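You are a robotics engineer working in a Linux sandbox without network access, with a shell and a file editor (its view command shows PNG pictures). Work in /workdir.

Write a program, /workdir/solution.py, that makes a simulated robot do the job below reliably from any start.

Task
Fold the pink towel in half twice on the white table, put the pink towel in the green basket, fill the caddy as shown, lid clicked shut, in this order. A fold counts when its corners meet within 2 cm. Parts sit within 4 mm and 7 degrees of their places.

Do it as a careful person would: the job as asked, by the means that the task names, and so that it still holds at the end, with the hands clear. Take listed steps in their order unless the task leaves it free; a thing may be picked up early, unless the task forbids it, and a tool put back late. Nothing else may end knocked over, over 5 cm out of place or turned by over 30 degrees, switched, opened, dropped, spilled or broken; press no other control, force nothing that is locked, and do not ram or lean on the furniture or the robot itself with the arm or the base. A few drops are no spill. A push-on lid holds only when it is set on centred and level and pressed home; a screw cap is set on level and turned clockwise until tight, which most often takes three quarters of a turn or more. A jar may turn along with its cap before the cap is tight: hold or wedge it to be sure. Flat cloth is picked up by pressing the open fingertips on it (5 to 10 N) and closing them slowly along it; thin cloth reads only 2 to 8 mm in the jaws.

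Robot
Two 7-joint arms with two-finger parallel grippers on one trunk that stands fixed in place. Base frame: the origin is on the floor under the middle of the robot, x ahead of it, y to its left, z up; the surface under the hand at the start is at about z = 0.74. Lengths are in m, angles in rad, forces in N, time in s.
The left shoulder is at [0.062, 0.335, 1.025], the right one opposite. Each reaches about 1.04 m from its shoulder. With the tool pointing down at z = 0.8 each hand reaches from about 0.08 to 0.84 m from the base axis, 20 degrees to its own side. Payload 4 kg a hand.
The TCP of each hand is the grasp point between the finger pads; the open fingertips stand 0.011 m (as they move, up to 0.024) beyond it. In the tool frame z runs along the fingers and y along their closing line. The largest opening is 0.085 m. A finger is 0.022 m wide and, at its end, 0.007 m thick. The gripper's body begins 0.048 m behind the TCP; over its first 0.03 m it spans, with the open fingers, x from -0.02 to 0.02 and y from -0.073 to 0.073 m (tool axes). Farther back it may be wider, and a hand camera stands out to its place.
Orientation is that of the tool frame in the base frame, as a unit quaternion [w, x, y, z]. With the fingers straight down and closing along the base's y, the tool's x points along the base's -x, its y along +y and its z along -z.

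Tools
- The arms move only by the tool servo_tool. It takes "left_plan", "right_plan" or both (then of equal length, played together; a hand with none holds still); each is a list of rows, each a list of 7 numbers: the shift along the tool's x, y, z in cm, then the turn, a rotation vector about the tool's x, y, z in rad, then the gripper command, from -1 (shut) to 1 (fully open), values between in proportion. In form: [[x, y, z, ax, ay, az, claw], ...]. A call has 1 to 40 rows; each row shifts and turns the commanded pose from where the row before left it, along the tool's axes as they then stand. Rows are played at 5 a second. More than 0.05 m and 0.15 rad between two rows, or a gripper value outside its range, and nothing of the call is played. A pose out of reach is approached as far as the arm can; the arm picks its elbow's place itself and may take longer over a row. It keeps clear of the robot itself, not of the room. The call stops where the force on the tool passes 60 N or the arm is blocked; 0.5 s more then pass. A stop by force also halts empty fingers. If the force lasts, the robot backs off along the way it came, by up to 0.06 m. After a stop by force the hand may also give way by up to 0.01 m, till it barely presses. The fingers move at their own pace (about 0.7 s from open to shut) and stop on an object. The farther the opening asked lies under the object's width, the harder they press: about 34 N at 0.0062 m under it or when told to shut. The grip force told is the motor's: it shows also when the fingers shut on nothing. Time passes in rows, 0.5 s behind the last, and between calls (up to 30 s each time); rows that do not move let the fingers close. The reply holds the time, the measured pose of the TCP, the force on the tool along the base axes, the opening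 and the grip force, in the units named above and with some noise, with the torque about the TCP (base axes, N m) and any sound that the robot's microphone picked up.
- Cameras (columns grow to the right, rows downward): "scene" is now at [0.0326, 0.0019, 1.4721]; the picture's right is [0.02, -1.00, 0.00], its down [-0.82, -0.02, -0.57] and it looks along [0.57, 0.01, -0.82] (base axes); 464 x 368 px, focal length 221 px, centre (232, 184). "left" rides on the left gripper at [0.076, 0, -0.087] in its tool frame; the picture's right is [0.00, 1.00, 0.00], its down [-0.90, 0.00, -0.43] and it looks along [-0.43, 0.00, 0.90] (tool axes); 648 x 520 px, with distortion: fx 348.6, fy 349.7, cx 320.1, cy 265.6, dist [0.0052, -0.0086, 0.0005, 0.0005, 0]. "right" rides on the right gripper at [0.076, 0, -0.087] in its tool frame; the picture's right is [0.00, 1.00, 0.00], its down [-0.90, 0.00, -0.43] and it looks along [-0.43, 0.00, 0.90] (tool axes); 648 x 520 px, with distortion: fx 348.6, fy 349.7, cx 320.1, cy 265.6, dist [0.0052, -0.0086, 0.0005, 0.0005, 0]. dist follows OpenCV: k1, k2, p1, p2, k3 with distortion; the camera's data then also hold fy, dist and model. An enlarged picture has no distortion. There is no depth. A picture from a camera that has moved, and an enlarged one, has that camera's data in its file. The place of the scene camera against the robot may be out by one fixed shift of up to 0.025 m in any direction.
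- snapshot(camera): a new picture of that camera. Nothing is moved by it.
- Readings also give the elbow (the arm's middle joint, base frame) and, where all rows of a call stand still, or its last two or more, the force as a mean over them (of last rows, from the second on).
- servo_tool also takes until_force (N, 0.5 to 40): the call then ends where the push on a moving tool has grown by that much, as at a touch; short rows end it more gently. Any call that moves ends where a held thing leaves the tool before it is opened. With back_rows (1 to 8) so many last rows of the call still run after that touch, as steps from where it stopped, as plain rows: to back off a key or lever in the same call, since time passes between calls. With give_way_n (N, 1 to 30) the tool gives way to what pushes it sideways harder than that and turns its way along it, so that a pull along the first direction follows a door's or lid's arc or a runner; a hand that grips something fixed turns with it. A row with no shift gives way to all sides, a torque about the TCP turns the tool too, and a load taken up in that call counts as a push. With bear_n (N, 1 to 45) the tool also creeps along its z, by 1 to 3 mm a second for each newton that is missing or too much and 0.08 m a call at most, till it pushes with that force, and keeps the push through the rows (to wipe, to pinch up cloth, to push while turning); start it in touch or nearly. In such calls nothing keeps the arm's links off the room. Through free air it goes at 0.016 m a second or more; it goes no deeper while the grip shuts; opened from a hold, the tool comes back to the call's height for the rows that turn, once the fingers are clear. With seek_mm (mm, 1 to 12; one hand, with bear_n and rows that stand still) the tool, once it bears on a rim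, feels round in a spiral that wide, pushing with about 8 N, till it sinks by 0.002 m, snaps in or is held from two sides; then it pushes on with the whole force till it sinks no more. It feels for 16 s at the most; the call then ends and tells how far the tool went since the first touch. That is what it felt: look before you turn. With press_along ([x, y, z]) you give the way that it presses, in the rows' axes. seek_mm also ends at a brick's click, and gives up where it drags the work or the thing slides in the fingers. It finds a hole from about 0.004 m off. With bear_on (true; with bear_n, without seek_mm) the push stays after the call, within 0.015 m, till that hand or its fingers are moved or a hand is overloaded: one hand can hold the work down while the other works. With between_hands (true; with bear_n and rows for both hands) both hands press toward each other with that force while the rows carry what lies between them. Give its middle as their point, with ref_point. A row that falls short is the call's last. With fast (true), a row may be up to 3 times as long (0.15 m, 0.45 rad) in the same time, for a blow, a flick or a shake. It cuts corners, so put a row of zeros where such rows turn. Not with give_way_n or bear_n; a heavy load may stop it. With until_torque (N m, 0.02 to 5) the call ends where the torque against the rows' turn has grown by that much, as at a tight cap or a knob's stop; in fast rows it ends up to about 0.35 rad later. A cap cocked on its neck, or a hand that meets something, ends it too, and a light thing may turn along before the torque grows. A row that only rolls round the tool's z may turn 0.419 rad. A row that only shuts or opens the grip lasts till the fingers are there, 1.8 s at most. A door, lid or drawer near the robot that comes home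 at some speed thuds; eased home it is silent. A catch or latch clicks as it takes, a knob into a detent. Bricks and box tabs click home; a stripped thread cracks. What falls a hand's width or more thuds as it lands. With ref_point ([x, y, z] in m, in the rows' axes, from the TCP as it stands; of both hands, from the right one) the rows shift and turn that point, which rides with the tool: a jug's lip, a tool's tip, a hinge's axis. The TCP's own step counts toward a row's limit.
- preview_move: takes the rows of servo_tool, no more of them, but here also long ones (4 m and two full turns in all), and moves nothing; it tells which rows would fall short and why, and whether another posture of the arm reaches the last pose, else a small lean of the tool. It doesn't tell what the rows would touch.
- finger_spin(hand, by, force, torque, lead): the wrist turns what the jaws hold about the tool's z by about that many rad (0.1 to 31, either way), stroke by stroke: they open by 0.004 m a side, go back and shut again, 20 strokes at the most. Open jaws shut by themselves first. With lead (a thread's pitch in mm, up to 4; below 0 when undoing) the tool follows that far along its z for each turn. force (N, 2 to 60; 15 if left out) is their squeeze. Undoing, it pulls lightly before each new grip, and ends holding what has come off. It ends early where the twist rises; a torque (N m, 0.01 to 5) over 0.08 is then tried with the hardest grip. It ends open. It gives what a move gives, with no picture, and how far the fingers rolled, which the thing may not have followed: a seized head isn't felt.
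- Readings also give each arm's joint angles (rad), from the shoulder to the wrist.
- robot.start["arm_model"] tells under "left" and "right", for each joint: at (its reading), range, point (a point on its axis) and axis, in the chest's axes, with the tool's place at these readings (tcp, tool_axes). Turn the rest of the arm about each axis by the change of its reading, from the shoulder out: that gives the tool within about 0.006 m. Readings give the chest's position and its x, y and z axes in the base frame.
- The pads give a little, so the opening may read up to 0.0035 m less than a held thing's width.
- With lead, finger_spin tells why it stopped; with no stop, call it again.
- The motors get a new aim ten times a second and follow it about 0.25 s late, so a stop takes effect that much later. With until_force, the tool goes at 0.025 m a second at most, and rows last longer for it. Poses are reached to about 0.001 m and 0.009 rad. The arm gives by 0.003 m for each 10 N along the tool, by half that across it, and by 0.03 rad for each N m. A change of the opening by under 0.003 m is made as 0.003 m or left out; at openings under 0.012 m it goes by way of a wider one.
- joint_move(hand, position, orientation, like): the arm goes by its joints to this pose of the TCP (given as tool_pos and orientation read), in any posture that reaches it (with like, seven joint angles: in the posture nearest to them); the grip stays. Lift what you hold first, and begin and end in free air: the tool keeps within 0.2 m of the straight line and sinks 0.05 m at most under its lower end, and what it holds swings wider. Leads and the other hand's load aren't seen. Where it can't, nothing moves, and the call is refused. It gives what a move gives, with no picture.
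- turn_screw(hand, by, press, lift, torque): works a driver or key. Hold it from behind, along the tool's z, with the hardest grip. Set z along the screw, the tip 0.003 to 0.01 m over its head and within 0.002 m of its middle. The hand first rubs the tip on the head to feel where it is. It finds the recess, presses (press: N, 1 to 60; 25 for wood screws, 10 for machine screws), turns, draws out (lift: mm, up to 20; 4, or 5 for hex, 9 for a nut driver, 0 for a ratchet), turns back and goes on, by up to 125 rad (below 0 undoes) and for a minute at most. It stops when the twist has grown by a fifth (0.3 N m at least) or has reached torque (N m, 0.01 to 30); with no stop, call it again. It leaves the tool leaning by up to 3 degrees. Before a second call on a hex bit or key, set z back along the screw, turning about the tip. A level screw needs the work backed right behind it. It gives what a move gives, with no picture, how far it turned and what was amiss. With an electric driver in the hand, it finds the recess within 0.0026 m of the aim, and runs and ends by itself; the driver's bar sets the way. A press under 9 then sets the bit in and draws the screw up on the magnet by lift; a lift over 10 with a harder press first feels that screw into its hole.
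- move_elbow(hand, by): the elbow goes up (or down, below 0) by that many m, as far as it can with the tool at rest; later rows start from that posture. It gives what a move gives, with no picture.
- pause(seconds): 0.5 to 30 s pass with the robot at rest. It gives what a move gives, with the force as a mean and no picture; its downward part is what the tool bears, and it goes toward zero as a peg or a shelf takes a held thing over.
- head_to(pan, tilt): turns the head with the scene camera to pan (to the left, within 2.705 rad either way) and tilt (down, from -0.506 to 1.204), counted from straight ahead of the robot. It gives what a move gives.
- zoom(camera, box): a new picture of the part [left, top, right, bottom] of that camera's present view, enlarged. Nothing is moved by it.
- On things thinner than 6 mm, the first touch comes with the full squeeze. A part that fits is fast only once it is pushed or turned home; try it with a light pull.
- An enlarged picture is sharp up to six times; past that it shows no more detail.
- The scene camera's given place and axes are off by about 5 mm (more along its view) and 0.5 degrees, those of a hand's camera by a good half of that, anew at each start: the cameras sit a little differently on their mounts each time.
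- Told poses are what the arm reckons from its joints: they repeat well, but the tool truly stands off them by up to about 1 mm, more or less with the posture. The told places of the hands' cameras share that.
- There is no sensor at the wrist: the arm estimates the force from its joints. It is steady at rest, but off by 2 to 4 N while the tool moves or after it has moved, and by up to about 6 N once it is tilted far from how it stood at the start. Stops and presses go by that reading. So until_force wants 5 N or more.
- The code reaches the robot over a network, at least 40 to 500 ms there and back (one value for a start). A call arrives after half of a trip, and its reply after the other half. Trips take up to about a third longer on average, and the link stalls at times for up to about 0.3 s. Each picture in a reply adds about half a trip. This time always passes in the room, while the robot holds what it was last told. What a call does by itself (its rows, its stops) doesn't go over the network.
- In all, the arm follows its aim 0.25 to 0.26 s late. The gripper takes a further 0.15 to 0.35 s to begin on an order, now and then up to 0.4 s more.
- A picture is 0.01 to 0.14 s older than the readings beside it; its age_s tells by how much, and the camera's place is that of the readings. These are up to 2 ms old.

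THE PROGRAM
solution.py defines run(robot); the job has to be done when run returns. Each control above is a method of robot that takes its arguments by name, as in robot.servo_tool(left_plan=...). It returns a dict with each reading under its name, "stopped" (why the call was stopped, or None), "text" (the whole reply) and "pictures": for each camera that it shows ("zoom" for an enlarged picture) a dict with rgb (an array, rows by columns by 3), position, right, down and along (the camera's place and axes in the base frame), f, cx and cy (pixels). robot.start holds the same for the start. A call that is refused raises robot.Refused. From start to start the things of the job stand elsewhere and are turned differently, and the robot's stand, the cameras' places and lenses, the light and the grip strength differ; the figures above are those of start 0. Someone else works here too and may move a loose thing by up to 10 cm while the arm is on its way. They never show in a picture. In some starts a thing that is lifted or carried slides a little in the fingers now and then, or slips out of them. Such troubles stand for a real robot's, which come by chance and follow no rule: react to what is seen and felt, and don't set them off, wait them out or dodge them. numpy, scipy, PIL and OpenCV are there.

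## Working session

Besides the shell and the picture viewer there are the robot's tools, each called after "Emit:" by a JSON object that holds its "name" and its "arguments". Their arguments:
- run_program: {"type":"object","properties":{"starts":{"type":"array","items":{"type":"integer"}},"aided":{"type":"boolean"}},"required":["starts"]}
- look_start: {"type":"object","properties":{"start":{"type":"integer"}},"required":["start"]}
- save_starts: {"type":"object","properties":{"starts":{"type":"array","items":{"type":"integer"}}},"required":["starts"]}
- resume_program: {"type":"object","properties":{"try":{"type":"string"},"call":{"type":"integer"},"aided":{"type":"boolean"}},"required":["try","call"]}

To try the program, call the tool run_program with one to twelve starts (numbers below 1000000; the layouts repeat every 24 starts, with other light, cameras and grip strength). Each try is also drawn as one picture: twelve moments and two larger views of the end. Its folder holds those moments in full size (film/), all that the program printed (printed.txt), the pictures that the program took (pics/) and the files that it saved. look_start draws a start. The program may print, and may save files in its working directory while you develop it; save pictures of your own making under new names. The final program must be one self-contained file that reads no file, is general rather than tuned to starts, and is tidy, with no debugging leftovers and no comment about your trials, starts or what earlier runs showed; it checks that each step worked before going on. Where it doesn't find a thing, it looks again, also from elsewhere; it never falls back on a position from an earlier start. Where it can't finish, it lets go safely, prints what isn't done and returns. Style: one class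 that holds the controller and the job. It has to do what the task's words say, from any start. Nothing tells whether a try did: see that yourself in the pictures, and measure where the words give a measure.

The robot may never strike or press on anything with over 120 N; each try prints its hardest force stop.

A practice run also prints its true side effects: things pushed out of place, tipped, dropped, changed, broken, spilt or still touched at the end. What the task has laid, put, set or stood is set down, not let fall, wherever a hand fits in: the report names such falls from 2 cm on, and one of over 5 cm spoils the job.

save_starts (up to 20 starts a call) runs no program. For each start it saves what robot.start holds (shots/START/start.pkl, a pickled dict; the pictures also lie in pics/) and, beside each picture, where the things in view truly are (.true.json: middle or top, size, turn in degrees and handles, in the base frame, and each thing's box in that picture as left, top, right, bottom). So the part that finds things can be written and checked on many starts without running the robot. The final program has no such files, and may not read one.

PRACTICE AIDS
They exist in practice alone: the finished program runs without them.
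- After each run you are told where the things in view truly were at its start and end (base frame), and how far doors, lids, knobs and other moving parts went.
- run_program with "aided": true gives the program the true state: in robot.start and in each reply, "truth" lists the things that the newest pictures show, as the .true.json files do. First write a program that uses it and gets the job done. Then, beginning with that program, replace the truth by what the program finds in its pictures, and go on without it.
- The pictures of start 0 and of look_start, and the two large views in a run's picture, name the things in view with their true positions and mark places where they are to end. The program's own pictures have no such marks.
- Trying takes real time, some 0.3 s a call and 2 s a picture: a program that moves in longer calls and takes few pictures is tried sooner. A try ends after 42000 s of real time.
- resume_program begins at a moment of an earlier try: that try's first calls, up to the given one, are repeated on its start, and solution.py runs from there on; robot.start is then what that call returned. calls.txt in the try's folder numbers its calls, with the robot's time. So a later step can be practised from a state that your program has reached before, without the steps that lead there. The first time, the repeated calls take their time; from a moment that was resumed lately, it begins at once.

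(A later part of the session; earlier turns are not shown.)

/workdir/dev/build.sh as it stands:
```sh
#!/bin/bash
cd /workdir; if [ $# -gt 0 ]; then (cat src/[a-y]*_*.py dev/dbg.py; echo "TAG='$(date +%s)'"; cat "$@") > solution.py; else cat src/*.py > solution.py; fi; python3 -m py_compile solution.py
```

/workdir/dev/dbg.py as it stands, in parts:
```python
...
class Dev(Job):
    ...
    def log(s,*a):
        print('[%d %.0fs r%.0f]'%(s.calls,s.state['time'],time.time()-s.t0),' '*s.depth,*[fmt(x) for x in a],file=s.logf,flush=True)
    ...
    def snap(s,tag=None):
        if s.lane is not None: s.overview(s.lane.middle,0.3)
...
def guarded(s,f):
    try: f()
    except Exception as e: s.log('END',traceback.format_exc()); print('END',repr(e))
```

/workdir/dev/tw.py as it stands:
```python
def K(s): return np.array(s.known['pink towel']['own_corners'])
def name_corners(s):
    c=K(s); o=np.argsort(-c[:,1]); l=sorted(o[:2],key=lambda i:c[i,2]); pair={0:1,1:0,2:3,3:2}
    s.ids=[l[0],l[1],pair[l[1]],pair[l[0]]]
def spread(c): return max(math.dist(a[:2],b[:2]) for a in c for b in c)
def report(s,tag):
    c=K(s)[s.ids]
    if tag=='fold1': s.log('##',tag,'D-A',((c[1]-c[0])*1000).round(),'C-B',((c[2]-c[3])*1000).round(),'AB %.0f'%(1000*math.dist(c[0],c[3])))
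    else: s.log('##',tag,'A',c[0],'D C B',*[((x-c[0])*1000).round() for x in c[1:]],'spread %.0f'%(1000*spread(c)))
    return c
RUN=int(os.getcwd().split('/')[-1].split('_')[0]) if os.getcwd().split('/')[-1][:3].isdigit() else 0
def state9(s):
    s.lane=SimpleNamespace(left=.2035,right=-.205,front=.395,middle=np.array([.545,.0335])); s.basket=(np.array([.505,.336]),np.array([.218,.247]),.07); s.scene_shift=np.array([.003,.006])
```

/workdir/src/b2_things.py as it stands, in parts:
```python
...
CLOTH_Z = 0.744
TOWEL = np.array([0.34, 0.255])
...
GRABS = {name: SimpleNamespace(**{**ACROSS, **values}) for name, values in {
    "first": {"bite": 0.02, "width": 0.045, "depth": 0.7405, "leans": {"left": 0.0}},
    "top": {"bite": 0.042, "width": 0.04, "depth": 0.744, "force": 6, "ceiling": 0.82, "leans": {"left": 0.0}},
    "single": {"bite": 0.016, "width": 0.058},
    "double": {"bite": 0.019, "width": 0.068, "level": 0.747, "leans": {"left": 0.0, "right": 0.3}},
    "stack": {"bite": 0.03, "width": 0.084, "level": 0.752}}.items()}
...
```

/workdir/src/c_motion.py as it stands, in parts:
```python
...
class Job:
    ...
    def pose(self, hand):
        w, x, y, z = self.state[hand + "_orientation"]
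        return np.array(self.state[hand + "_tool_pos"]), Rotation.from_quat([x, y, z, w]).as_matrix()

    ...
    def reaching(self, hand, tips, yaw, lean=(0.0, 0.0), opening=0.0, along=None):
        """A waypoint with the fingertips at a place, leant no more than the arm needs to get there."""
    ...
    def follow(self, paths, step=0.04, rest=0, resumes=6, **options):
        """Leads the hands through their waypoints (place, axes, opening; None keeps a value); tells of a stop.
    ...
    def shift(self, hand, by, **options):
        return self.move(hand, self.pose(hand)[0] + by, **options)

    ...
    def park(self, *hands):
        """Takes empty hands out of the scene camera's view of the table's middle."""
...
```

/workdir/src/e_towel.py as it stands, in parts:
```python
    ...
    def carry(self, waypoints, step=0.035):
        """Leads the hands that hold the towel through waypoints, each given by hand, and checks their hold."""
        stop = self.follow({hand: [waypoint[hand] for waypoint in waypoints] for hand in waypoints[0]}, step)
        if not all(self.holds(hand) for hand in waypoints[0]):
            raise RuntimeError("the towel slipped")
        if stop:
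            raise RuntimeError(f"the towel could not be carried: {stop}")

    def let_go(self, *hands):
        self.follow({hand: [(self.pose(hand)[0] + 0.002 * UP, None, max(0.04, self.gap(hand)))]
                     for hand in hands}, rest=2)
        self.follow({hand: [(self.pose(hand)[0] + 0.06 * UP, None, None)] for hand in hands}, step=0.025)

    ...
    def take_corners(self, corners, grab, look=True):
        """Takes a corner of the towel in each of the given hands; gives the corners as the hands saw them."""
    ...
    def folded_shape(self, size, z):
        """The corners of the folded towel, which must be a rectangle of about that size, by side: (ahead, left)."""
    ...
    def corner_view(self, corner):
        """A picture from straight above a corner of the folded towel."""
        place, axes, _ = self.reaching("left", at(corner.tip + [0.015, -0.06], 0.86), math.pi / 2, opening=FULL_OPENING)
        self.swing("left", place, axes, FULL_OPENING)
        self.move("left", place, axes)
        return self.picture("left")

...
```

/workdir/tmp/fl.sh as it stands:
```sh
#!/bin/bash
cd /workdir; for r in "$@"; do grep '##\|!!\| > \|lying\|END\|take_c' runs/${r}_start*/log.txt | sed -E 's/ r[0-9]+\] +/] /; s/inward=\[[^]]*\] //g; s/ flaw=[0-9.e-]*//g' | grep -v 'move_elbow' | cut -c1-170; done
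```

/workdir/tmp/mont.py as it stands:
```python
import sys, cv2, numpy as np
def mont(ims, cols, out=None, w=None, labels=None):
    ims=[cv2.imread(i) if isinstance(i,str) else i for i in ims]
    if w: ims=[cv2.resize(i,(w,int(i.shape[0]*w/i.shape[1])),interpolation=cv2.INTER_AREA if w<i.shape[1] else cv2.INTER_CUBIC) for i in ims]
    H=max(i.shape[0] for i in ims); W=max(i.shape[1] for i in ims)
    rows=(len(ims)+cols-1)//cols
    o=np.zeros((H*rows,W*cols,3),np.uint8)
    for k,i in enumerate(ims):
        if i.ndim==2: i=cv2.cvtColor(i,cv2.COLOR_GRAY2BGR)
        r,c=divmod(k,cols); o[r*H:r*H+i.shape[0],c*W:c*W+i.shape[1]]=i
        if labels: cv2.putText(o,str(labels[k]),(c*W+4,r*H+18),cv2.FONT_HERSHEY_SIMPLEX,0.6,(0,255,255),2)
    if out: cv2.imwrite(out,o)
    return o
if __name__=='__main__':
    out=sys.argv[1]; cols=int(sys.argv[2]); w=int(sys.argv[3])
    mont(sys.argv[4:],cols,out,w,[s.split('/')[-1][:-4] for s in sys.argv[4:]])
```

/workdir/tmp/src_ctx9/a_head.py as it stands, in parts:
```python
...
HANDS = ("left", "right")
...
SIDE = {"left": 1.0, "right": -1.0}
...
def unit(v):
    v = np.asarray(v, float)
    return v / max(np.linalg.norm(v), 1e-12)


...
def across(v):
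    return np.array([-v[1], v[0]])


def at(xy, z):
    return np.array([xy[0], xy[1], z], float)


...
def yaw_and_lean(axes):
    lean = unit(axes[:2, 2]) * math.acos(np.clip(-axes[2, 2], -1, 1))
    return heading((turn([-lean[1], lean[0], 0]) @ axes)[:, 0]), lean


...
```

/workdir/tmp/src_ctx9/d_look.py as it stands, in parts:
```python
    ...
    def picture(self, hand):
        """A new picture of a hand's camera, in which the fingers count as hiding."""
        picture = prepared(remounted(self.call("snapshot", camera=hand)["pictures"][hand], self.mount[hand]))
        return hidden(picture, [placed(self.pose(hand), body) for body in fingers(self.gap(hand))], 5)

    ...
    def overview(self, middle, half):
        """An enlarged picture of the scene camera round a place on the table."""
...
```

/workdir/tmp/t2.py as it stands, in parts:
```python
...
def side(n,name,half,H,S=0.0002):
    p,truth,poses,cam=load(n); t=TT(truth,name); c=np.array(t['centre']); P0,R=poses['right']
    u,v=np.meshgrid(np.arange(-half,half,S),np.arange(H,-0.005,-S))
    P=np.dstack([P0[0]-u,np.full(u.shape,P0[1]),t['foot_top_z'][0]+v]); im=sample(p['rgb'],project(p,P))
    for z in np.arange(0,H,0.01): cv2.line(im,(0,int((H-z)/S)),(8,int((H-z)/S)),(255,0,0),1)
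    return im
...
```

```bash
cd /workdir && cat > dev/ov.py <<'E'
def look9(s,tag):
    s.overview(K(s)[s.ids][0][:2]+[0.07,-0.03],0.17); return report(s,tag)
def flip(s,swing=math.pi/4,endR=-0.02,endL=-0.06,apart=0.015,drag=0.03,zend=0.764,zs=0.767,fwd=0.1,o1=0.016,bite=0.019):
    shape = s.folded_shape(TOWEL * [0.5, 1], CLOTH_Z + 0.004)
    s.facing = {"left": math.pi, "right": 0.0}
    seen=s.take_corners({hand: shape[SIDE[hand], -1] for hand in HANDS}, SimpleNamespace(**{**vars(GRABS["double"]),'bite':bite}))
    st = {hand: (s.tips(hand), *yaw_and_lean(s.pose(hand)[1])) for hand in HANDS}
    over = unit(sum(side[1] * corner.tip for side, corner in shape.items())); ahead=-across(over)
    def W(h,along,z,share=1,opening=0.,ap=0.):
        tips,yaw,lean=st[h]
        if h=='right': lean=lean+min(1,2*share)*(0.3*ahead-lean)
        return s.reaching(h,at(tips[:2]+along*over+SIDE[h]*ap/2*ahead,z),yaw+SIDE[h]*swing*share,lean,opening)
    s.carry([{h:W(h,a,z,k,0,apart*k) for h in HANDS} for a,z,k in ((0,.765,0),(-drag,.78,0),(0.03-drag,.80,.3),(0.08-drag,.81,.7),(0.11-drag,.805,1))],0.02)
    c=look9(s,'mid'); s.picture('right')
    edge={h:(c[0][:2]-st[h][0][:2])@over for h in HANDS}; s.log('## edge',edge)
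    end={'right':edge['right']+endR,'left':edge['right']+0.015+endL}
    s.carry([{h:W(h,end[h]-0.025,.795,1,0,apart) for h in HANDS},{h:W(h,end[h],zend,1,0,apart) for h in HANDS}],0.015)
    s.picture('right'); report(s,'held')
    s.follow({h:[W(h,end[h]+.001,zend,1,o1,apart)] for h in HANDS},rest=2)
    s.follow({h:[W(h,end[h]+fwd/2,zs,1,.025,apart+0.01),W(h,end[h]+fwd,zs+.003,1,.03,apart+0.03),W(h,end[h]+fwd,.86,1,.03,apart+0.04)] for h in HANDS},step=0.012)
    s.shift("right", [-0.02, -0.14, 0.1]); s.park(*HANDS)
    return look9(s,'flipped'),over
def relay(s,over,bite=0.024,width=0.068,back=0.02,zl=0.79,zr=0.764):
    c=K(s)[s.ids]; ahead=-across(over); inward=unit(ahead-over); top=c[2:,:2].mean(0)
    s.facing['left']=0.
    s.take_corners({'left':SimpleNamespace(tip=top,inward=inward)},SimpleNamespace(**{**vars(GRABS['double']),'bite':bite-0.005,'width':width,'leans':{'left':0.1}}),look=False)
    t,yaw,lean=s.tips('left')[:2],*yaw_and_lean(s.pose('left')[1]); rel=t-top
    P=lambda xy,z,o=0.:{'left':s.reaching('left',at(xy,z),yaw,lean,o)}
    c=look9(s,'regrabbed'); goal=c[:2,:2].mean(0)+rel
    s.carry([P(t,.77),P((t+goal)/2,zl),P(goal-back*over,zl+.005)],0.015)
    c=look9(s,'back'); goal=c[:2,:2].mean(0)+rel
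    s.carry([P(goal-0.008*over,zr+.012),P(goal,zr)],0.008); look9(s,'placed')
    s.let_go('left'); s.park('left'); c=look9(s,'released'); s.corner_view(SimpleNamespace(tip=c[0][:2]))
E
cat > dev/h9.py <<'E'
def run(robot):
    s=Dev(robot); state9(s)
    def go():
        s.snap(); name_corners(s); report(s,'fold1')
        c,over=flip(s); relay(s,over)
    guarded(s,go)
E
dev/build.sh dev/tw.py dev/ov.py dev/h9.py && python3 tmp/names.py
```

```text
undefined set()
unknown attrs set()
unused {'TAG', 'RUN', 'on_plane'} {'work'}
```

Emit:
{"name": "resume_program", "arguments": {"try": "026_start9", "call": 92, "aided": true}}

```text
start 9: the program ran to its end; ended at 319 s after 42 calls; force stops 0; side effects: none; picture: runs/047_start9/film.png
truly, at the start (base frame, m): pink towel middle [0.523, -0.013, 0.76], its own corners [[0.555, -0.006, 0.743], [0.455, 0.068, 0.746], [0.465, -0.153, 0.743], [0.629, -0.038, 0.806]], 37% lying open; white table top [0.78, -0.31, 0.74], turned -90.0 degrees; green basket top [0.505, 0.333, 0.744], turned -86.0 degrees; wash caddy middle [0.641, -0.076, 0.758], turned -145.0 degrees; blue soap dish middle [0.481, -0.28, 0.754], turned -103.0 degrees; yellow soap middle [0.456, -0.39, 0.757], turned -103.0 degrees; red tooth mug middle [0.676, -0.297, 0.788], turned -130.0 degrees; toothpaste tube middle [0.674, -0.391, 0.806], turned -39.0 degrees; wooden comb middle [0.6, -0.425, 0.819], turned -103.0 degrees; orange toothbrush middle [0.649, -0.452, 0.833], turned -103.0 degrees; soap dish lid middle [0.578, -0.294, 0.755], turned 168.0 degrees; grey toiletries tray middle [0.561, -0.355, 0.762], turned -103.0 degrees; green basket middle [0.505, 0.333, 0.76], turned -86.0 degrees
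truly, at the end (base frame, m): pink towel middle [0.528, 0.035, 0.752], its own corners [[0.423, 0.066, 0.747], [0.432, 0.015, 0.749], [0.432, 0.016, 0.743], [0.433, 0.046, 0.759]], 29% lying open; white table top [0.78, -0.31, 0.74], turned -90.0 degrees; green basket top [0.505, 0.333, 0.744], turned -86.0 degrees; wash caddy middle [0.466, -0.698, 0.758], turned -90.0 degrees; blue soap dish middle [0.481, -0.28, 0.754], turned -103.0 degrees; yellow soap middle [0.456, -0.39, 0.757], turned -103.0 degrees; red tooth mug middle [0.676, -0.297, 0.788], turned -130.0 degrees; toothpaste tube middle [0.674, -0.391, 0.806], turned -39.0 degrees; wooden comb middle [0.6, -0.425, 0.819], turned -103.0 degrees; orange toothbrush middle [0.649, -0.452, 0.833], turned -103.0 degrees; soap dish lid middle [0.578, -0.294, 0.755], turned 168.0 degrees; grey toiletries tray middle [0.561, -0.355, 0.762], turned -103.0 degrees; green basket middle [0.505, 0.333, 0.76], turned -86.0 degrees
```

```bash
cd /workdir; bash tmp/fl.sh 047; grep carry runs/047*/log.txt | sed -E 's/ r[0-9]+\] +/] /'; python3 tmp/mont.py tmp/m.png 5 300 $(ls runs/047*/my/*.png | tail -10)
```

```text
[2 225s] ## fold1 D-A [0 -6 8] C-B [-7 9 12] AB 259
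[11 254s] take_corners {left:<tip=[0.6271 -0.0981] angle=1.524> right:<tip=[0.4679 -0.1083] angle=1.342>} gaps (0.0065 0.0077) ([0.6043 -0.0851 0.7398] [0.4966 -0.0895 0.
[13 257s] ## mid A [0.443 0.081 0.743] D C B [0 -3 6] [22 -93 82] [27 -91 51] spread 96
[14 257s] ## edge {left:0.1726 right:0.1726}
[16 260s] ## held A [0.443 0.08 0.743] D C B [-1 -2 6] [20 -20 45] [26 -20 13] spread 33
[23 276s] ## flipped A [0.438 0.075 0.743] D C B [0 -3 6] [23 63 0] [31 43 20] spread 70
[28 296s] take_corners {left:<tip=[0.465 0.128] inward=[0.7356 -0.6774]>} gaps (0.0071) ([0.4819 0.1118 0.7434])
[29 296s] ## regrabbed A [0.461 0.106 0.742] D C B [0 -5 10] [-4 28 18] [13 12 37] spread 33
[31 298s] ## back A [0.461 0.076 0.754] D C B [-4 -10 20] [-8 16 53] [9 -1 72] spread 26
[33 300s] ## placed A [0.448 0.041 0.743] D C B [3 -2 9] [2 36 37] [19 20 56] spread 38
[38 308s] ## released A [0.432 0.016 0.743] D C B [0 -1 6] [-9 50 4] [1 30 16] spread 52
[12 257s] carry (0.006 0.0077) ([0.6061 -0.0068 0.8026] [0.4891 -0.012 0.8016])
[15 260s] carry (0.0065 0.0077) ([0.6048 0.0445 0.7638] [0.4864 0.0587 0.7644])
[30 298s] carry (0.0068) ([0.4785 0.0694 0.7903])
[32 300s] carry (0.0068) ([0.4761 0.0545 0.7629])
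```

View /workdir/tmp/m.png

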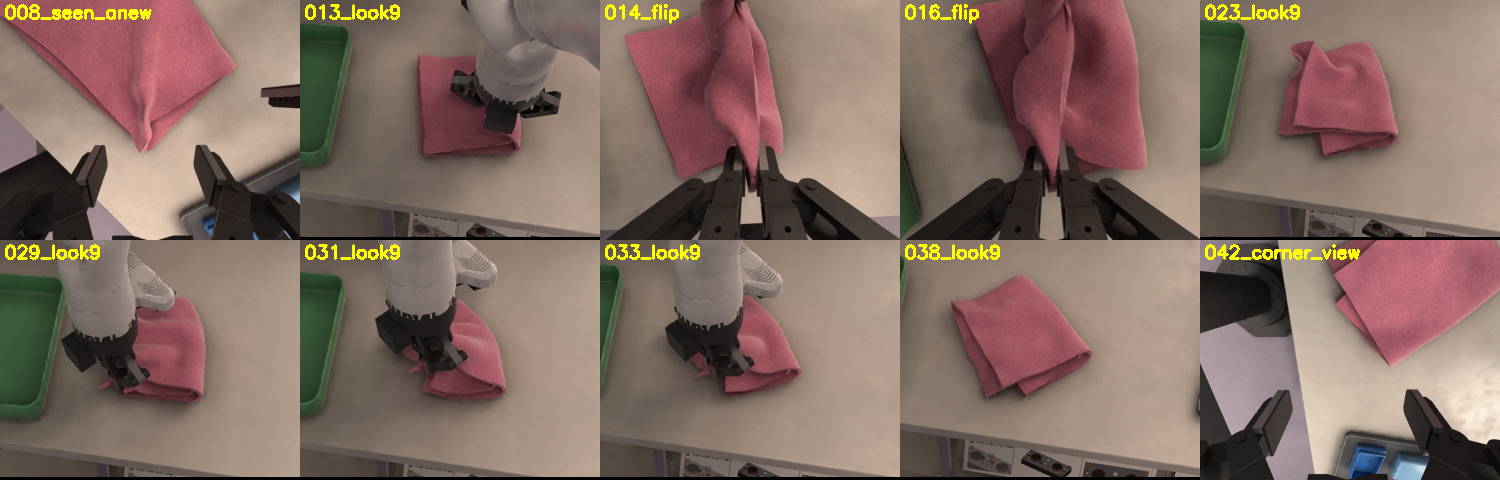

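```bash
cd /workdir && wc -l src/* && cat src/e_towel.py
```

```text
   75 src/a_head.py
   38 src/b1_view.py
  115 src/b2_things.py
  300 src/b3_see.py
   90 src/b4_cloth.py
  182 src/c_motion.py
   92 src/d_look.py
  395 src/e_towel.py
  322 src/f_parts.py
   35 src/g_whole.py
    2 src/z_run.py
 1646 total
    # ------------------------------------------------------------------ the towel

    def in_lane(self, ahead, aside=0.0):
        return np.array([self.lane.front + ahead, self.lane.middle[1] + aside])

    def see_towel(self, z=CLOTH_Z):
        """The towel's outline and corners in a new picture of the scene camera; it looks further afield if need be."""
        for half in (0.26, 0.5):
            self.view = self.overview(self.lane.middle, half)
            outline, corners = towel_in(self.view, self.lane.middle, half + 0.06, z)
            if outline is not None and area(outline) > 0.008 and np.abs(outline.mean(0) - self.lane.middle).max() < half:
                return outline, corners
        raise RuntimeError("the towel is not to be seen")

    def cloth_pose(self, hand, tips, inward, lean=0.15):
        """A waypoint of a hand that holds a corner, from which the cloth runs towards the heading inward."""
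        return self.reaching(hand, tips, inward + self.facing[hand], lean * way(inward))

    def edge_poses(self, middle, z, span, inward=0.0, splay=math.pi / 4):
        """Waypoints of both hands with an edge between them, from which the cloth runs towards the heading inward."""
        return {hand: self.cloth_pose(hand, at(middle + SIDE[hand] * span / 2 * across(way(inward)), z),
                                      inward - SIDE[hand] * max(splay, 0.4 * self.facing[hand])) for hand in HANDS}

    def holds(self, hand):
        return self.opening[hand] == 0 and self.gap(hand) > HELD_GAP

    def carry(self, waypoints, step=0.035):
        """Leads the hands that hold the towel through waypoints, each given by hand, and checks their hold."""
        stop = self.follow({hand: [waypoint[hand] for waypoint in waypoints] for hand in waypoints[0]}, step)
        if not all(self.holds(hand) for hand in waypoints[0]):
            raise RuntimeError("the towel slipped")
        if stop:
            raise RuntimeError(f"the towel could not be carried: {stop}")

    def let_go(self, *hands):
        self.follow({hand: [(self.pose(hand)[0] + 0.002 * UP, None, max(0.04, self.gap(hand)))]
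                     for hand in hands}, rest=2)
        self.follow({hand: [(self.pose(hand)[0] + 0.06 * UP, None, None)] for hand in hands}, step=0.025)

    def astride(self, hand, corner, grab, height):
        """A waypoint with the open fingers on both sides of a corner, and where their tips are to meet the table."""
        lean = grab.leans[hand] * corner.inward
        yaw = heading(corner.inward) + self.facing[hand]
        axes = self.reaching(hand, at(corner.tip + grab.bite * corner.inward, TABLE_Z), yaw, lean, grab.width,
                             corner.inward)[1]
        tilt = axes[:2, 2] @ corner.inward
        tips = at(corner.tip + (grab.bite + 0.03 * max(tilt, 0)) * corner.inward, grab.depth + 0.011 * abs(tilt))
        if height:
            return self.reaching(hand, tips + height * UP, *yaw_and_lean(axes), grab.width)
        return tips - fingertip(grab.width) * axes[:, 2], axes, grab.width

    def seen_anew(self, hand, corner, z):
        """The corner as the hand's own camera shows it."""
        def unlike(other):
            return np.linalg.norm(other.tip - corner.tip) + 0.05 * np.linalg.norm(other.inward - corner.inward)

        found = towel_in(self.picture(hand), corner.tip, 0.17, z)[1]
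        if not found or min(map(unlike, found)) > 0.13:
            raise RuntimeError("the towel's corner is gone")
        return min(found, key=unlike)

    def gather(self, hands, width):
        """Shuts the fingers slowly along the table; two hands draw together by what they gather of their edge."""
        starts = {hand: self.pose(hand) for hand in hands}
        openings = [*np.arange(width - 0.005, 0.011, -0.005), 0.0, 0.0, 0.0]
        paths = {hand: [] for hand in hands}
        for hand, (place, axes) in starts.items():
            closer = 0.008 * unit((starts[OTHER[hand]][0] - place) * [1, 1, 0]) if len(hands) == 2 else np.zeros(3)
            for lagging, opening in zip([width, width] + openings, openings):
                back = (fingertip(lagging) - fingertip(width)) * axes[:, 2] + 1e-4 * len(paths[hand]) * axes[:, 0]
                paths[hand].append((place - back + closer * (1 - opening / width), None, opening))
        self.follow(paths, rest=2)

    def take_corners(self, corners, grab, look=True):
        """Takes a corner of the towel in each of the given hands; gives the corners as the hands saw them."""
        for hand, corner in corners.items():
            place, axes, _ = self.astride(hand, corner, grab, 0.09)
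            apart = 0.06 * unit(corner.tip - corners[OTHER[hand]].tip) if len(corners) == 2 else np.zeros(2)
            self.swing(hand, place + at(apart, 0), axes)
        for _ in range(3):
            for _ in range(3):
                self.follow({hand: [self.astride(hand, corner, grab, 0.09)] for hand, corner in corners.items()})
                before = corners
                corners = {hand: self.seen_anew(hand, corner, grab.level) if look else corner
                           for hand, corner in before.items()}
                if all(np.linalg.norm(corners[hand].tip - before[hand].tip) < 0.03 for hand in corners):
                    break
            self.follow({hand: [self.astride(hand, corner, grab, 0.035)] for hand, corner in corners.items()})
            self.follow({hand: [self.astride(hand, corner, grab, 0)] for hand, corner in corners.items()},
                        step=0.005, until_force=grab.force)
            if all(self.tips(hand)[2] < grab.ceiling for hand in corners):
                self.gather(list(corners), grab.width)
            if all(HELD_GAP < self.gap(hand) < 0.03 for hand in corners):
                self.bite.update({hand: grab.bite for hand in corners})
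                return corners
            self.let_go(*corners)
            grab = SimpleNamespace(**{**vars(grab), "bite": grab.bite + 0.004, "width": min(grab.width + 0.008, 0.084)})
        raise RuntimeError("the towel's corner could not be gripped")

    def lift_towel(self, hint=None, top_layer=False):
        """Hangs the towel from the left hand, by its flattest corner at the front right or near a hinted place."""
        def doubt(corner):
            distance = corner.tip.sum() if hint is None else np.linalg.norm(corner.tip - hint)
            return corner.flaw / 0.0007 + abs(corner.angle - 1.54) / 0.2 + distance / 0.06

        tried = []
        for attempt in range(5):
            self.park(*HANDS)
            outline, corners = self.see_towel()
            corners = [corner for corner in corners if all(math.dist(corner.tip, tip) > 0.03 for tip in tried)]
            try:
                if attempt >= 2 or not corners:
                    corner = SimpleNamespace(tip=outline.mean(0) + [0, GRABS["top"].bite], inward=way(-math.pi / 2))
                    return self.lift_by(corner, GRABS["top"], outline.mean(0), look=False)
                corner = min(corners, key=doubt)
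                tried.append(corner.tip)
                return self.lift_by(corner, GRABS["top" if top_layer else "first"], outline.mean(0))
            except RuntimeError as setback:
                print("Trying again:", setback)
                self.hands_free()
        raise RuntimeError("the towel could not be lifted")

    def lift_by(self, corner, grab, middle, look=True):
        grab = SimpleNamespace(**vars(grab))
        self.facing["left"] = math.pi * (abs(self.roll("left", at(corner.tip, 0.8), tool_axes(heading(corner.inward)))) > 2.55)
        while grab.bite < 0.05 and (corner.tip + grab.bite * corner.inward)[1] < self.lane.right + 0.02:
            grab.bite += 0.005
        seen = self.take_corners({"left": corner}, grab, look)["left"]
        if np.linalg.norm(seen.tip - corner.tip) < 0.04:
            self.scene_shift += seen.tip - corner.tip
        self.hang_aside(middle)

    def hang_aside(self, middle):
        """Lifts the towel over its middle, and then out of the right hand's way."""
        tips, inward = self.tips("left"), yaw_and_lean(self.pose("left")[1])[0] - self.facing["left"]
        self.carry([{"left": self.cloth_pose("left", place, angle, 0.0)} for place, angle in (
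            (at(tips[:2] + 0.3 * (middle - tips[:2]), max(tips[2], 0.87)), inward), (at(middle, 1.08), inward),
            (at(self.in_lane(0.08, 0.05), 1.19), -math.pi / 2), (at(self.in_lane(0.08, 0.22), 1.19), -math.pi / 2))],
            0.045)

    def trail(self, *path):
        """Drags the hanging towel to the left over the table; gives its outline and its corners from right to left."""
        self.park("right")
        self.carry([{"left": self.cloth_pose("left", at(self.in_lane(0.12, aside), z), -math.pi / 2, 0.0)}
                    for aside, z in ((-0.11, 1.18), *path)], 0.04)
        outline, corners = self.see_towel()
        return outline, sorted(corners, key=lambda corner: corner.tip[1])

    def opposite_corner(self):
        """Lays out the corner opposite the one by which the towel hangs."""
        for _ in range(2):
            corners = self.trail((-0.11, 1.145), (0.0, 1.1), (0.25, 0.93))[1]
            lengths = [np.linalg.norm(at(corner.tip, CLOTH_Z) - self.tips("left")) + self.bite["left"]
                       for corner in corners if corner.angle < 2.0 and corner.tip[1] < self.lane.middle[1] + 0.1]
            if lengths and lengths[0] > max([0.36] + [length + 0.03 for length in lengths[1:]]):
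                return corners[0]
            self.hang_aside(self.in_lane(0.12, 0.1))
        raise RuntimeError("the towel's opposite corner does not lie free")

    def hang_anew(self, same_corner, top_layer):
        """After a setback, hangs the towel from the left hand again: by the corner that it holds, or by another."""
        self.follow({"right": [(None, None, max(0.04, self.gap("right")))]}, rest=2)
        self.shift("right", [-0.01, -0.05, 0.06], step=0.025)
        self.park("right")
        if self.stack is not None:
            corner, self.stack = self.stack, None
            return self.lift_by(corner, GRABS["top"], corner.tip + 0.1 * corner.inward, look=False)
        hint = self.in_lane(0.0, 0.12) if top_layer else None
        if self.holds("left"):
            self.hang_aside(self.in_lane(0.12))
            if same_corner:
                return None
            outline = self.trail((-0.13, 1.11), (0.11, 0.8))[0]
            hint = outline[np.argmin(outline[:, 1])]
        self.let_go("left")
        return self.lift_towel(hint, top_layer)

    def spread_out(self, opposite):
        """From the towel hanging by one corner, by way of a triangle, to the towel lying open."""
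        self.facing["right"] = 0.0
        self.take_corners({"right": opposite}, GRABS["single"])
        span = np.linalg.norm(TOWEL) - sum(self.bite.values()) - 0.004
        self.carry([self.edge_poses(self.in_lane(ahead, span / 2 - 0.15), z, share * span, splay=math.pi / 2)
                    for ahead, z, share in ((0.11, 0.88, 0.82), (0.08, 0.99, 0.9), (-0.01, 0.975, 1), (0.01, 0.94, 1),
                                            (0.24, 0.8, 1), (0.26, 0.79, 1))])
        hand, corner = self.upper_corner()
        self.let_go(hand)
        self.facing[hand] = 0.0
        self.take_corners({hand: corner}, GRABS["single"])
        self.hang_and_lay()
        self.carry([self.edge_poses((self.tips("left") + self.tips("right"))[:2] / 2 + [0.015, 0], 0.79, self.span())])
        self.let_go(*HANDS)

    def upper_corner(self):
        """The free corner of the triangle's upper flap, and the hand at the end of its long edge."""
        found = []
        for corner, hand in itertools.product(self.see_towel()[1], HANDS):
            edge = self.tips(hand)[:2] - corner.tip
            lengths = [np.linalg.norm(self.tips(end)[:2] - corner.tip) + self.bite[end] for end in (hand, OTHER[hand])]
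            if np.abs(lengths - TOWEL + 0.015).sum() < 0.07:
                found.append((crease(self.view, corner.tip + 0.35 * edge, corner.tip + 0.65 * edge), hand, corner))
        if not found:
            raise RuntimeError("the towel did not open into a triangle")
        return max(found, key=lambda candidate: candidate[0])[1:]

    def span(self):
        """How far apart the hands are when a short edge is straight between them."""
        return TOWEL[1] - 0.72 * sum(self.bite.values()) - 0.008

    def hang_and_lay(self):
        """Lifts the towel by the short edge between the hands and lays it down till it lies flat and free."""
        aside = 0.0
        for _ in range(3):
            left, right = (self.tips(hand)[:2] for hand in HANDS)
            middle, inward = (left + right) / 2, heading(left - right) - math.pi / 2
            start = min(np.linalg.norm(left - right), self.span())
            self.carry([self.edge_poses(middle + 0.02 * way(inward), 0.83, start, inward),
                        self.edge_poses((middle + self.in_lane(0.15)) / 2, 0.96, start, inward / 2)]
                       + [self.edge_poses(self.in_lane(ahead, aside), z, self.span())
                          for ahead, z in ((0.12, 1.11), (-0.03, 1.11), (-0.02, 1.07), (0.285, 0.835))])
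            left, right = self.near_corners()
            if left is not None and (left.tip[0] + right.tip[0]) / 2 < self.in_lane(0.085)[0]:
                spare = self.lane.left - LANE_MARGINS[0] - left.tip[1], right.tip[1] - self.lane.right - LANE_MARGINS[1]
                if min(spare) > 0:
                    return
                aside += np.clip((spare[0] - spare[1]) / 2, min(spare) - 0.015, 0.015 - min(spare))
        raise RuntimeError("the towel does not come to lie flat and free")

    def near_corners(self):
        """The left and the right corner of the short edge that lies towards the robot, if it lies flat."""
        corners = self.see_towel()[1]
        left, right = (min((corner for corner in corners if abs(corner.angle - math.pi / 2) < 0.35
                            and corner.inward @ way(-SIDE[hand] * math.pi / 4) > 0.8),
                           key=lambda corner: corner.tip[0], default=None) for hand in HANDS)
        if left is None or right is None or abs(math.dist(left.tip, right.tip) - TOWEL[1]) > 0.02:
            return None, None
        return left, right

    def first_fold(self):
        """Lifts the open towel by its near corners, lays it down again and folds these onto the other two.

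        The upper layer goes a little to the left, since it will be the inner one of the second fold and stick out.
        """
        def near_edge():
            corners = self.near_corners()
            if corners[0] is None:
                raise RuntimeError("the towel's near edge does not lie flat")
            return dict(zip(HANDS, corners))

        self.rise(*HANDS)
        corners = near_edge()
        self.facing = {hand: 0.0 for hand in HANDS}
        seen = self.take_corners(corners, GRABS["single"])
        error = np.mean([seen[hand].tip - corners[hand].tip for hand in HANDS], 0)
        if np.linalg.norm(error) < 0.03:
            self.scene_shift += error
        self.hang_and_lay()
        for path in (((0.16, 0.85, 0.3), (0.08, 0.816, 0.6)), ((FOLD_INSET + 0.02, 0.785, 0.9), (FOLD_INSET, 0.768, 1))):
            left, right = (corner.tip for corner in near_edge().values())
            inward, middle = heading(left - right) - math.pi / 2, (left + right) / 2 + FOLD_SKEW * unit(left - right)
            self.carry([self.edge_poses(middle + ahead * way(inward), z, self.span() - slack * FOLD_SLACK, inward)
                        for ahead, z, slack in path], 0.025)
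        self.let_go(*HANDS)

    def folded_shape(self, size, z):
        """The corners of the folded towel, which must be a rectangle of about that size, by side: (ahead, left)."""
        self.park(*HANDS)
        outline, corners = self.see_towel(z)
        middle, found, yaw = bounding_box(outline)
        if np.abs(found - size).max() > 0.025 or area(outline) < 0.85 * found.prod():
            raise RuntimeError("the fold is not even")
        swing = turn([0, 0, yaw])[:2, :2]
        shape = {side: SimpleNamespace(tip=middle + swing @ (found / 2 * side), inward=-swing @ unit(side))
                 for side in itertools.product((1, -1), repeat=2)}
        for corner in shape.values():
            corner.tip = corner.tip + strayed(corner, corners, 0.025, np.zeros(2))
        return shape

    def lying_half(self, half):
        """Notes where the lying half's near left corner is and how it is turned; gives its width at both ends."""
        picture, ahead = self.picture("right"), way(half.yaw)
        edge = border(picture, half.corner + 0.015 * ahead, half.corner + 0.14 * ahead, half.doubt, 0.747)
        if edge is None:
            raise RuntimeError("the towel's left edge is not to be seen")
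        half.yaw, half.doubt = heading(edge[1] - edge[0]), 0.02
        ahead, over = way(half.yaw), across(way(half.yaw))
        far = border(picture, edge[1] + 0.028 * ahead, edge[1] + 0.028 * ahead - 0.05 * over, 0.03, 0.751)
        half.corner = edge[0] + ahead * (-0.015 if far is None else (far[0] - edge[0]) @ ahead - FOLDED_LENGTH)
        bend = border(picture, edge[1] - 0.135 * over, edge[0] - 0.135 * over, 0.045, 0.754)
        return None if bend is None else (edge - bend[::-1]) @ over

    def second_fold(self):
        """Turns the right half over till the bend lies in the middle, and strokes its edge out with the opening fingers.

        On the way the hands turn their jaws across the bend. Gives the lower half's near left corner.
        """
        def waypoints(along, z, share=1.0, opening=0.0, apart=0.0):
            ahead, found = way(half.yaw), {}
            for hand, (forward, yaw, lean) in starts.items():
                place = half.corner + (forward + apart * (hand == "left")) * ahead + (along - short[hand]) * across(ahead)
                lean = lean + min(2 * share, 1) * (0.3 * ahead - lean) * (hand == "right")
                found[hand] = self.reaching(hand, at(place, z), yaw + share * (half.yaw - first_yaw + SIDE[hand] * math.pi / 4),
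                                            lean, opening)
            return found

        shape = self.folded_shape(TOWEL * [0.5, 1], CLOTH_Z + 0.004)
        self.facing = {"left": math.pi, "right": 0.0}
        seen = self.take_corners({hand: shape[SIDE[hand], -1] for hand in HANDS}, GRABS["double"])
        over = unit(sum(side[1] * corner.tip for side, corner in shape.items()))
        first_yaw, short = heading(over) - math.pi / 2, {"left": 0.09, "right": 0.09}
        starts = {hand: ((self.tips(hand)[:2] - seen["right"].tip) @ way(first_yaw) - 0.002 * SIDE[hand],
                         *yaw_and_lean(self.pose(hand)[1])) for hand in HANDS}
        half = SimpleNamespace(corner=shape[-1, 1].tip - 0.02 * over, yaw=first_yaw, doubt=0.04)
        start = short["right"] - (half.corner - self.tips("right")[:2]) @ over
        self.carry([waypoints(start + 0.015, 0.77, 0.0), waypoints(start + 0.055, 0.8, 0.3), waypoints(-0.04, 0.81, 0.7),
                    waypoints(-0.012, 0.8)], 0.02)
        self.lying_half(half)
        for _ in range(3):
            self.carry([waypoints(0.0, 0.795)], 0.015)
            widths = self.lying_half(half)
            if widths is None or np.abs(widths - BEND_WIDTHS).max() < 0.002:
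                break
            for hand, lack in zip(("right", "left"), np.clip(1.7 * (widths - BEND_WIDTHS), -0.02, 0.02)):
                short[hand] -= lack
        self.carry([waypoints(0.024, 0.764, apart=0.006)], 0.01)
        self.lying_half(half)
        self.follow({hand: [waypoint] for hand, waypoint in waypoints(0.025, 0.764, 1, 0.016, 0.007).items()}, rest=2)
        path = [waypoints(0.052, 0.769, 1, 0.025, 0.018), waypoints(0.079, 0.789, 1, 0.035, 0.028),
                waypoints(0.079, 0.86, 1, 0.035, 0.04)]
        self.follow({hand: [waypoint[hand] for waypoint in path] for hand in HANDS}, step=0.01)
        self.shift("right", [-0.02, -0.14, 0.1])
        return SimpleNamespace(tip=half.corner, inward=way(half.yaw - math.pi / 4))

    def corner_view(self, corner):
        """A picture from straight above a corner of the folded towel."""
        place, axes, _ = self.reaching("left", at(corner.tip + [0.015, -0.06], 0.86), math.pi / 2, opening=FULL_OPENING)
        self.swing("left", place, axes, FULL_OPENING)
        self.move("left", place, axes)
        return self.picture("left")

    def check_corners(self, corner, limit):
        """Finds the folded towel's open corner near a place, and checks that its layers meet there."""
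        for _ in range(2):
            picture, before = self.corner_view(corner), corner.tip
            for reach in (0.045, 0.015):
                ahead, over = way(heading(corner.inward) + math.pi / 4), way(heading(corner.inward) + 3 * math.pi / 4)
                left = border(picture, corner.tip + 0.01 * ahead, corner.tip + 0.13 * ahead, reach, 0.753)
                near = border(picture, corner.tip - 0.1 * over, corner.tip - 0.01 * over, reach, 0.753)
                if left is None or near is None:
                    raise RuntimeError("the folded towel's edges are not to be seen")
                ways = unit(left[1] - left[0]), unit(near[0] - near[1])
                along = np.linalg.solve(np.column_stack([ways[0], -ways[1]]), near[0] - left[0])[0]
                corner = SimpleNamespace(tip=left[0] + along * ways[0], inward=unit(ways[0] + ways[1]))
            if math.dist(corner.tip, before) < 0.02:
                break
        self.stack = corner
        return corner

    def fold_and_stow(self):
        """Folds the towel twice and lays it into the basket; after any setback it is hung up and spread out again."""
        self.lift_towel()
        self.move_caddy()
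        same_corner, top_layer = False, False
        for attempt in range(10):
            try:
                if attempt:
                    self.hang_anew(same_corner, top_layer)
                same_corner, top_layer = False, attempt % 3 == 2
                opposite = self.opposite_corner()
                same_corner, top_layer = attempt % 2 == 0, False
                self.spread_out(opposite)
                self.first_fold()
                same_corner, top_layer = False, True
                corner = self.second_fold()
                self.park("right")
                self.find_basket(self.basket[0])
                corner = self.check_corners(corner, 0.02)
                return self.check_corners(self.put_in_basket(corner), 0.02)
            except RuntimeError as setback:
                print("Starting again with the towel:", setback)
        raise RuntimeError("the towel is not folded")

    def put_in_basket(self, corner):
        """Carries the folded towel by its four corners and lays it into the basket; gives where these then lie."""
        middle, _, yaw = self.basket
        self.facing["left"], self.stack = 0.0, None
        self.take_corners({"left": corner}, GRABS["stack"], look=False)
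        tips, inward = self.tips("left")[:2], yaw - math.pi / 4
        end = placed(standing(middle, 0, yaw), [-0.055, 0.048, 0])[:2]
        self.carry([{"left": self.reaching("left", at(place, z), angle, (0.1, 0.0))} for place, z, angle in (
            (tips + 0.02 * corner.inward, 0.8, heading(corner.inward)), (tips + 0.07 * corner.inward, 0.98, inward),
            (end + 0.17 * way(inward), 0.98, inward), (end + 0.16 * way(inward), 0.93, inward),
            (end + 0.03 * way(inward), 0.8, inward), (end, 0.757, inward))], 0.028)
        self.let_go("left")
        return SimpleNamespace(tip=end - self.bite["left"] * way(inward), inward=way(inward))
```

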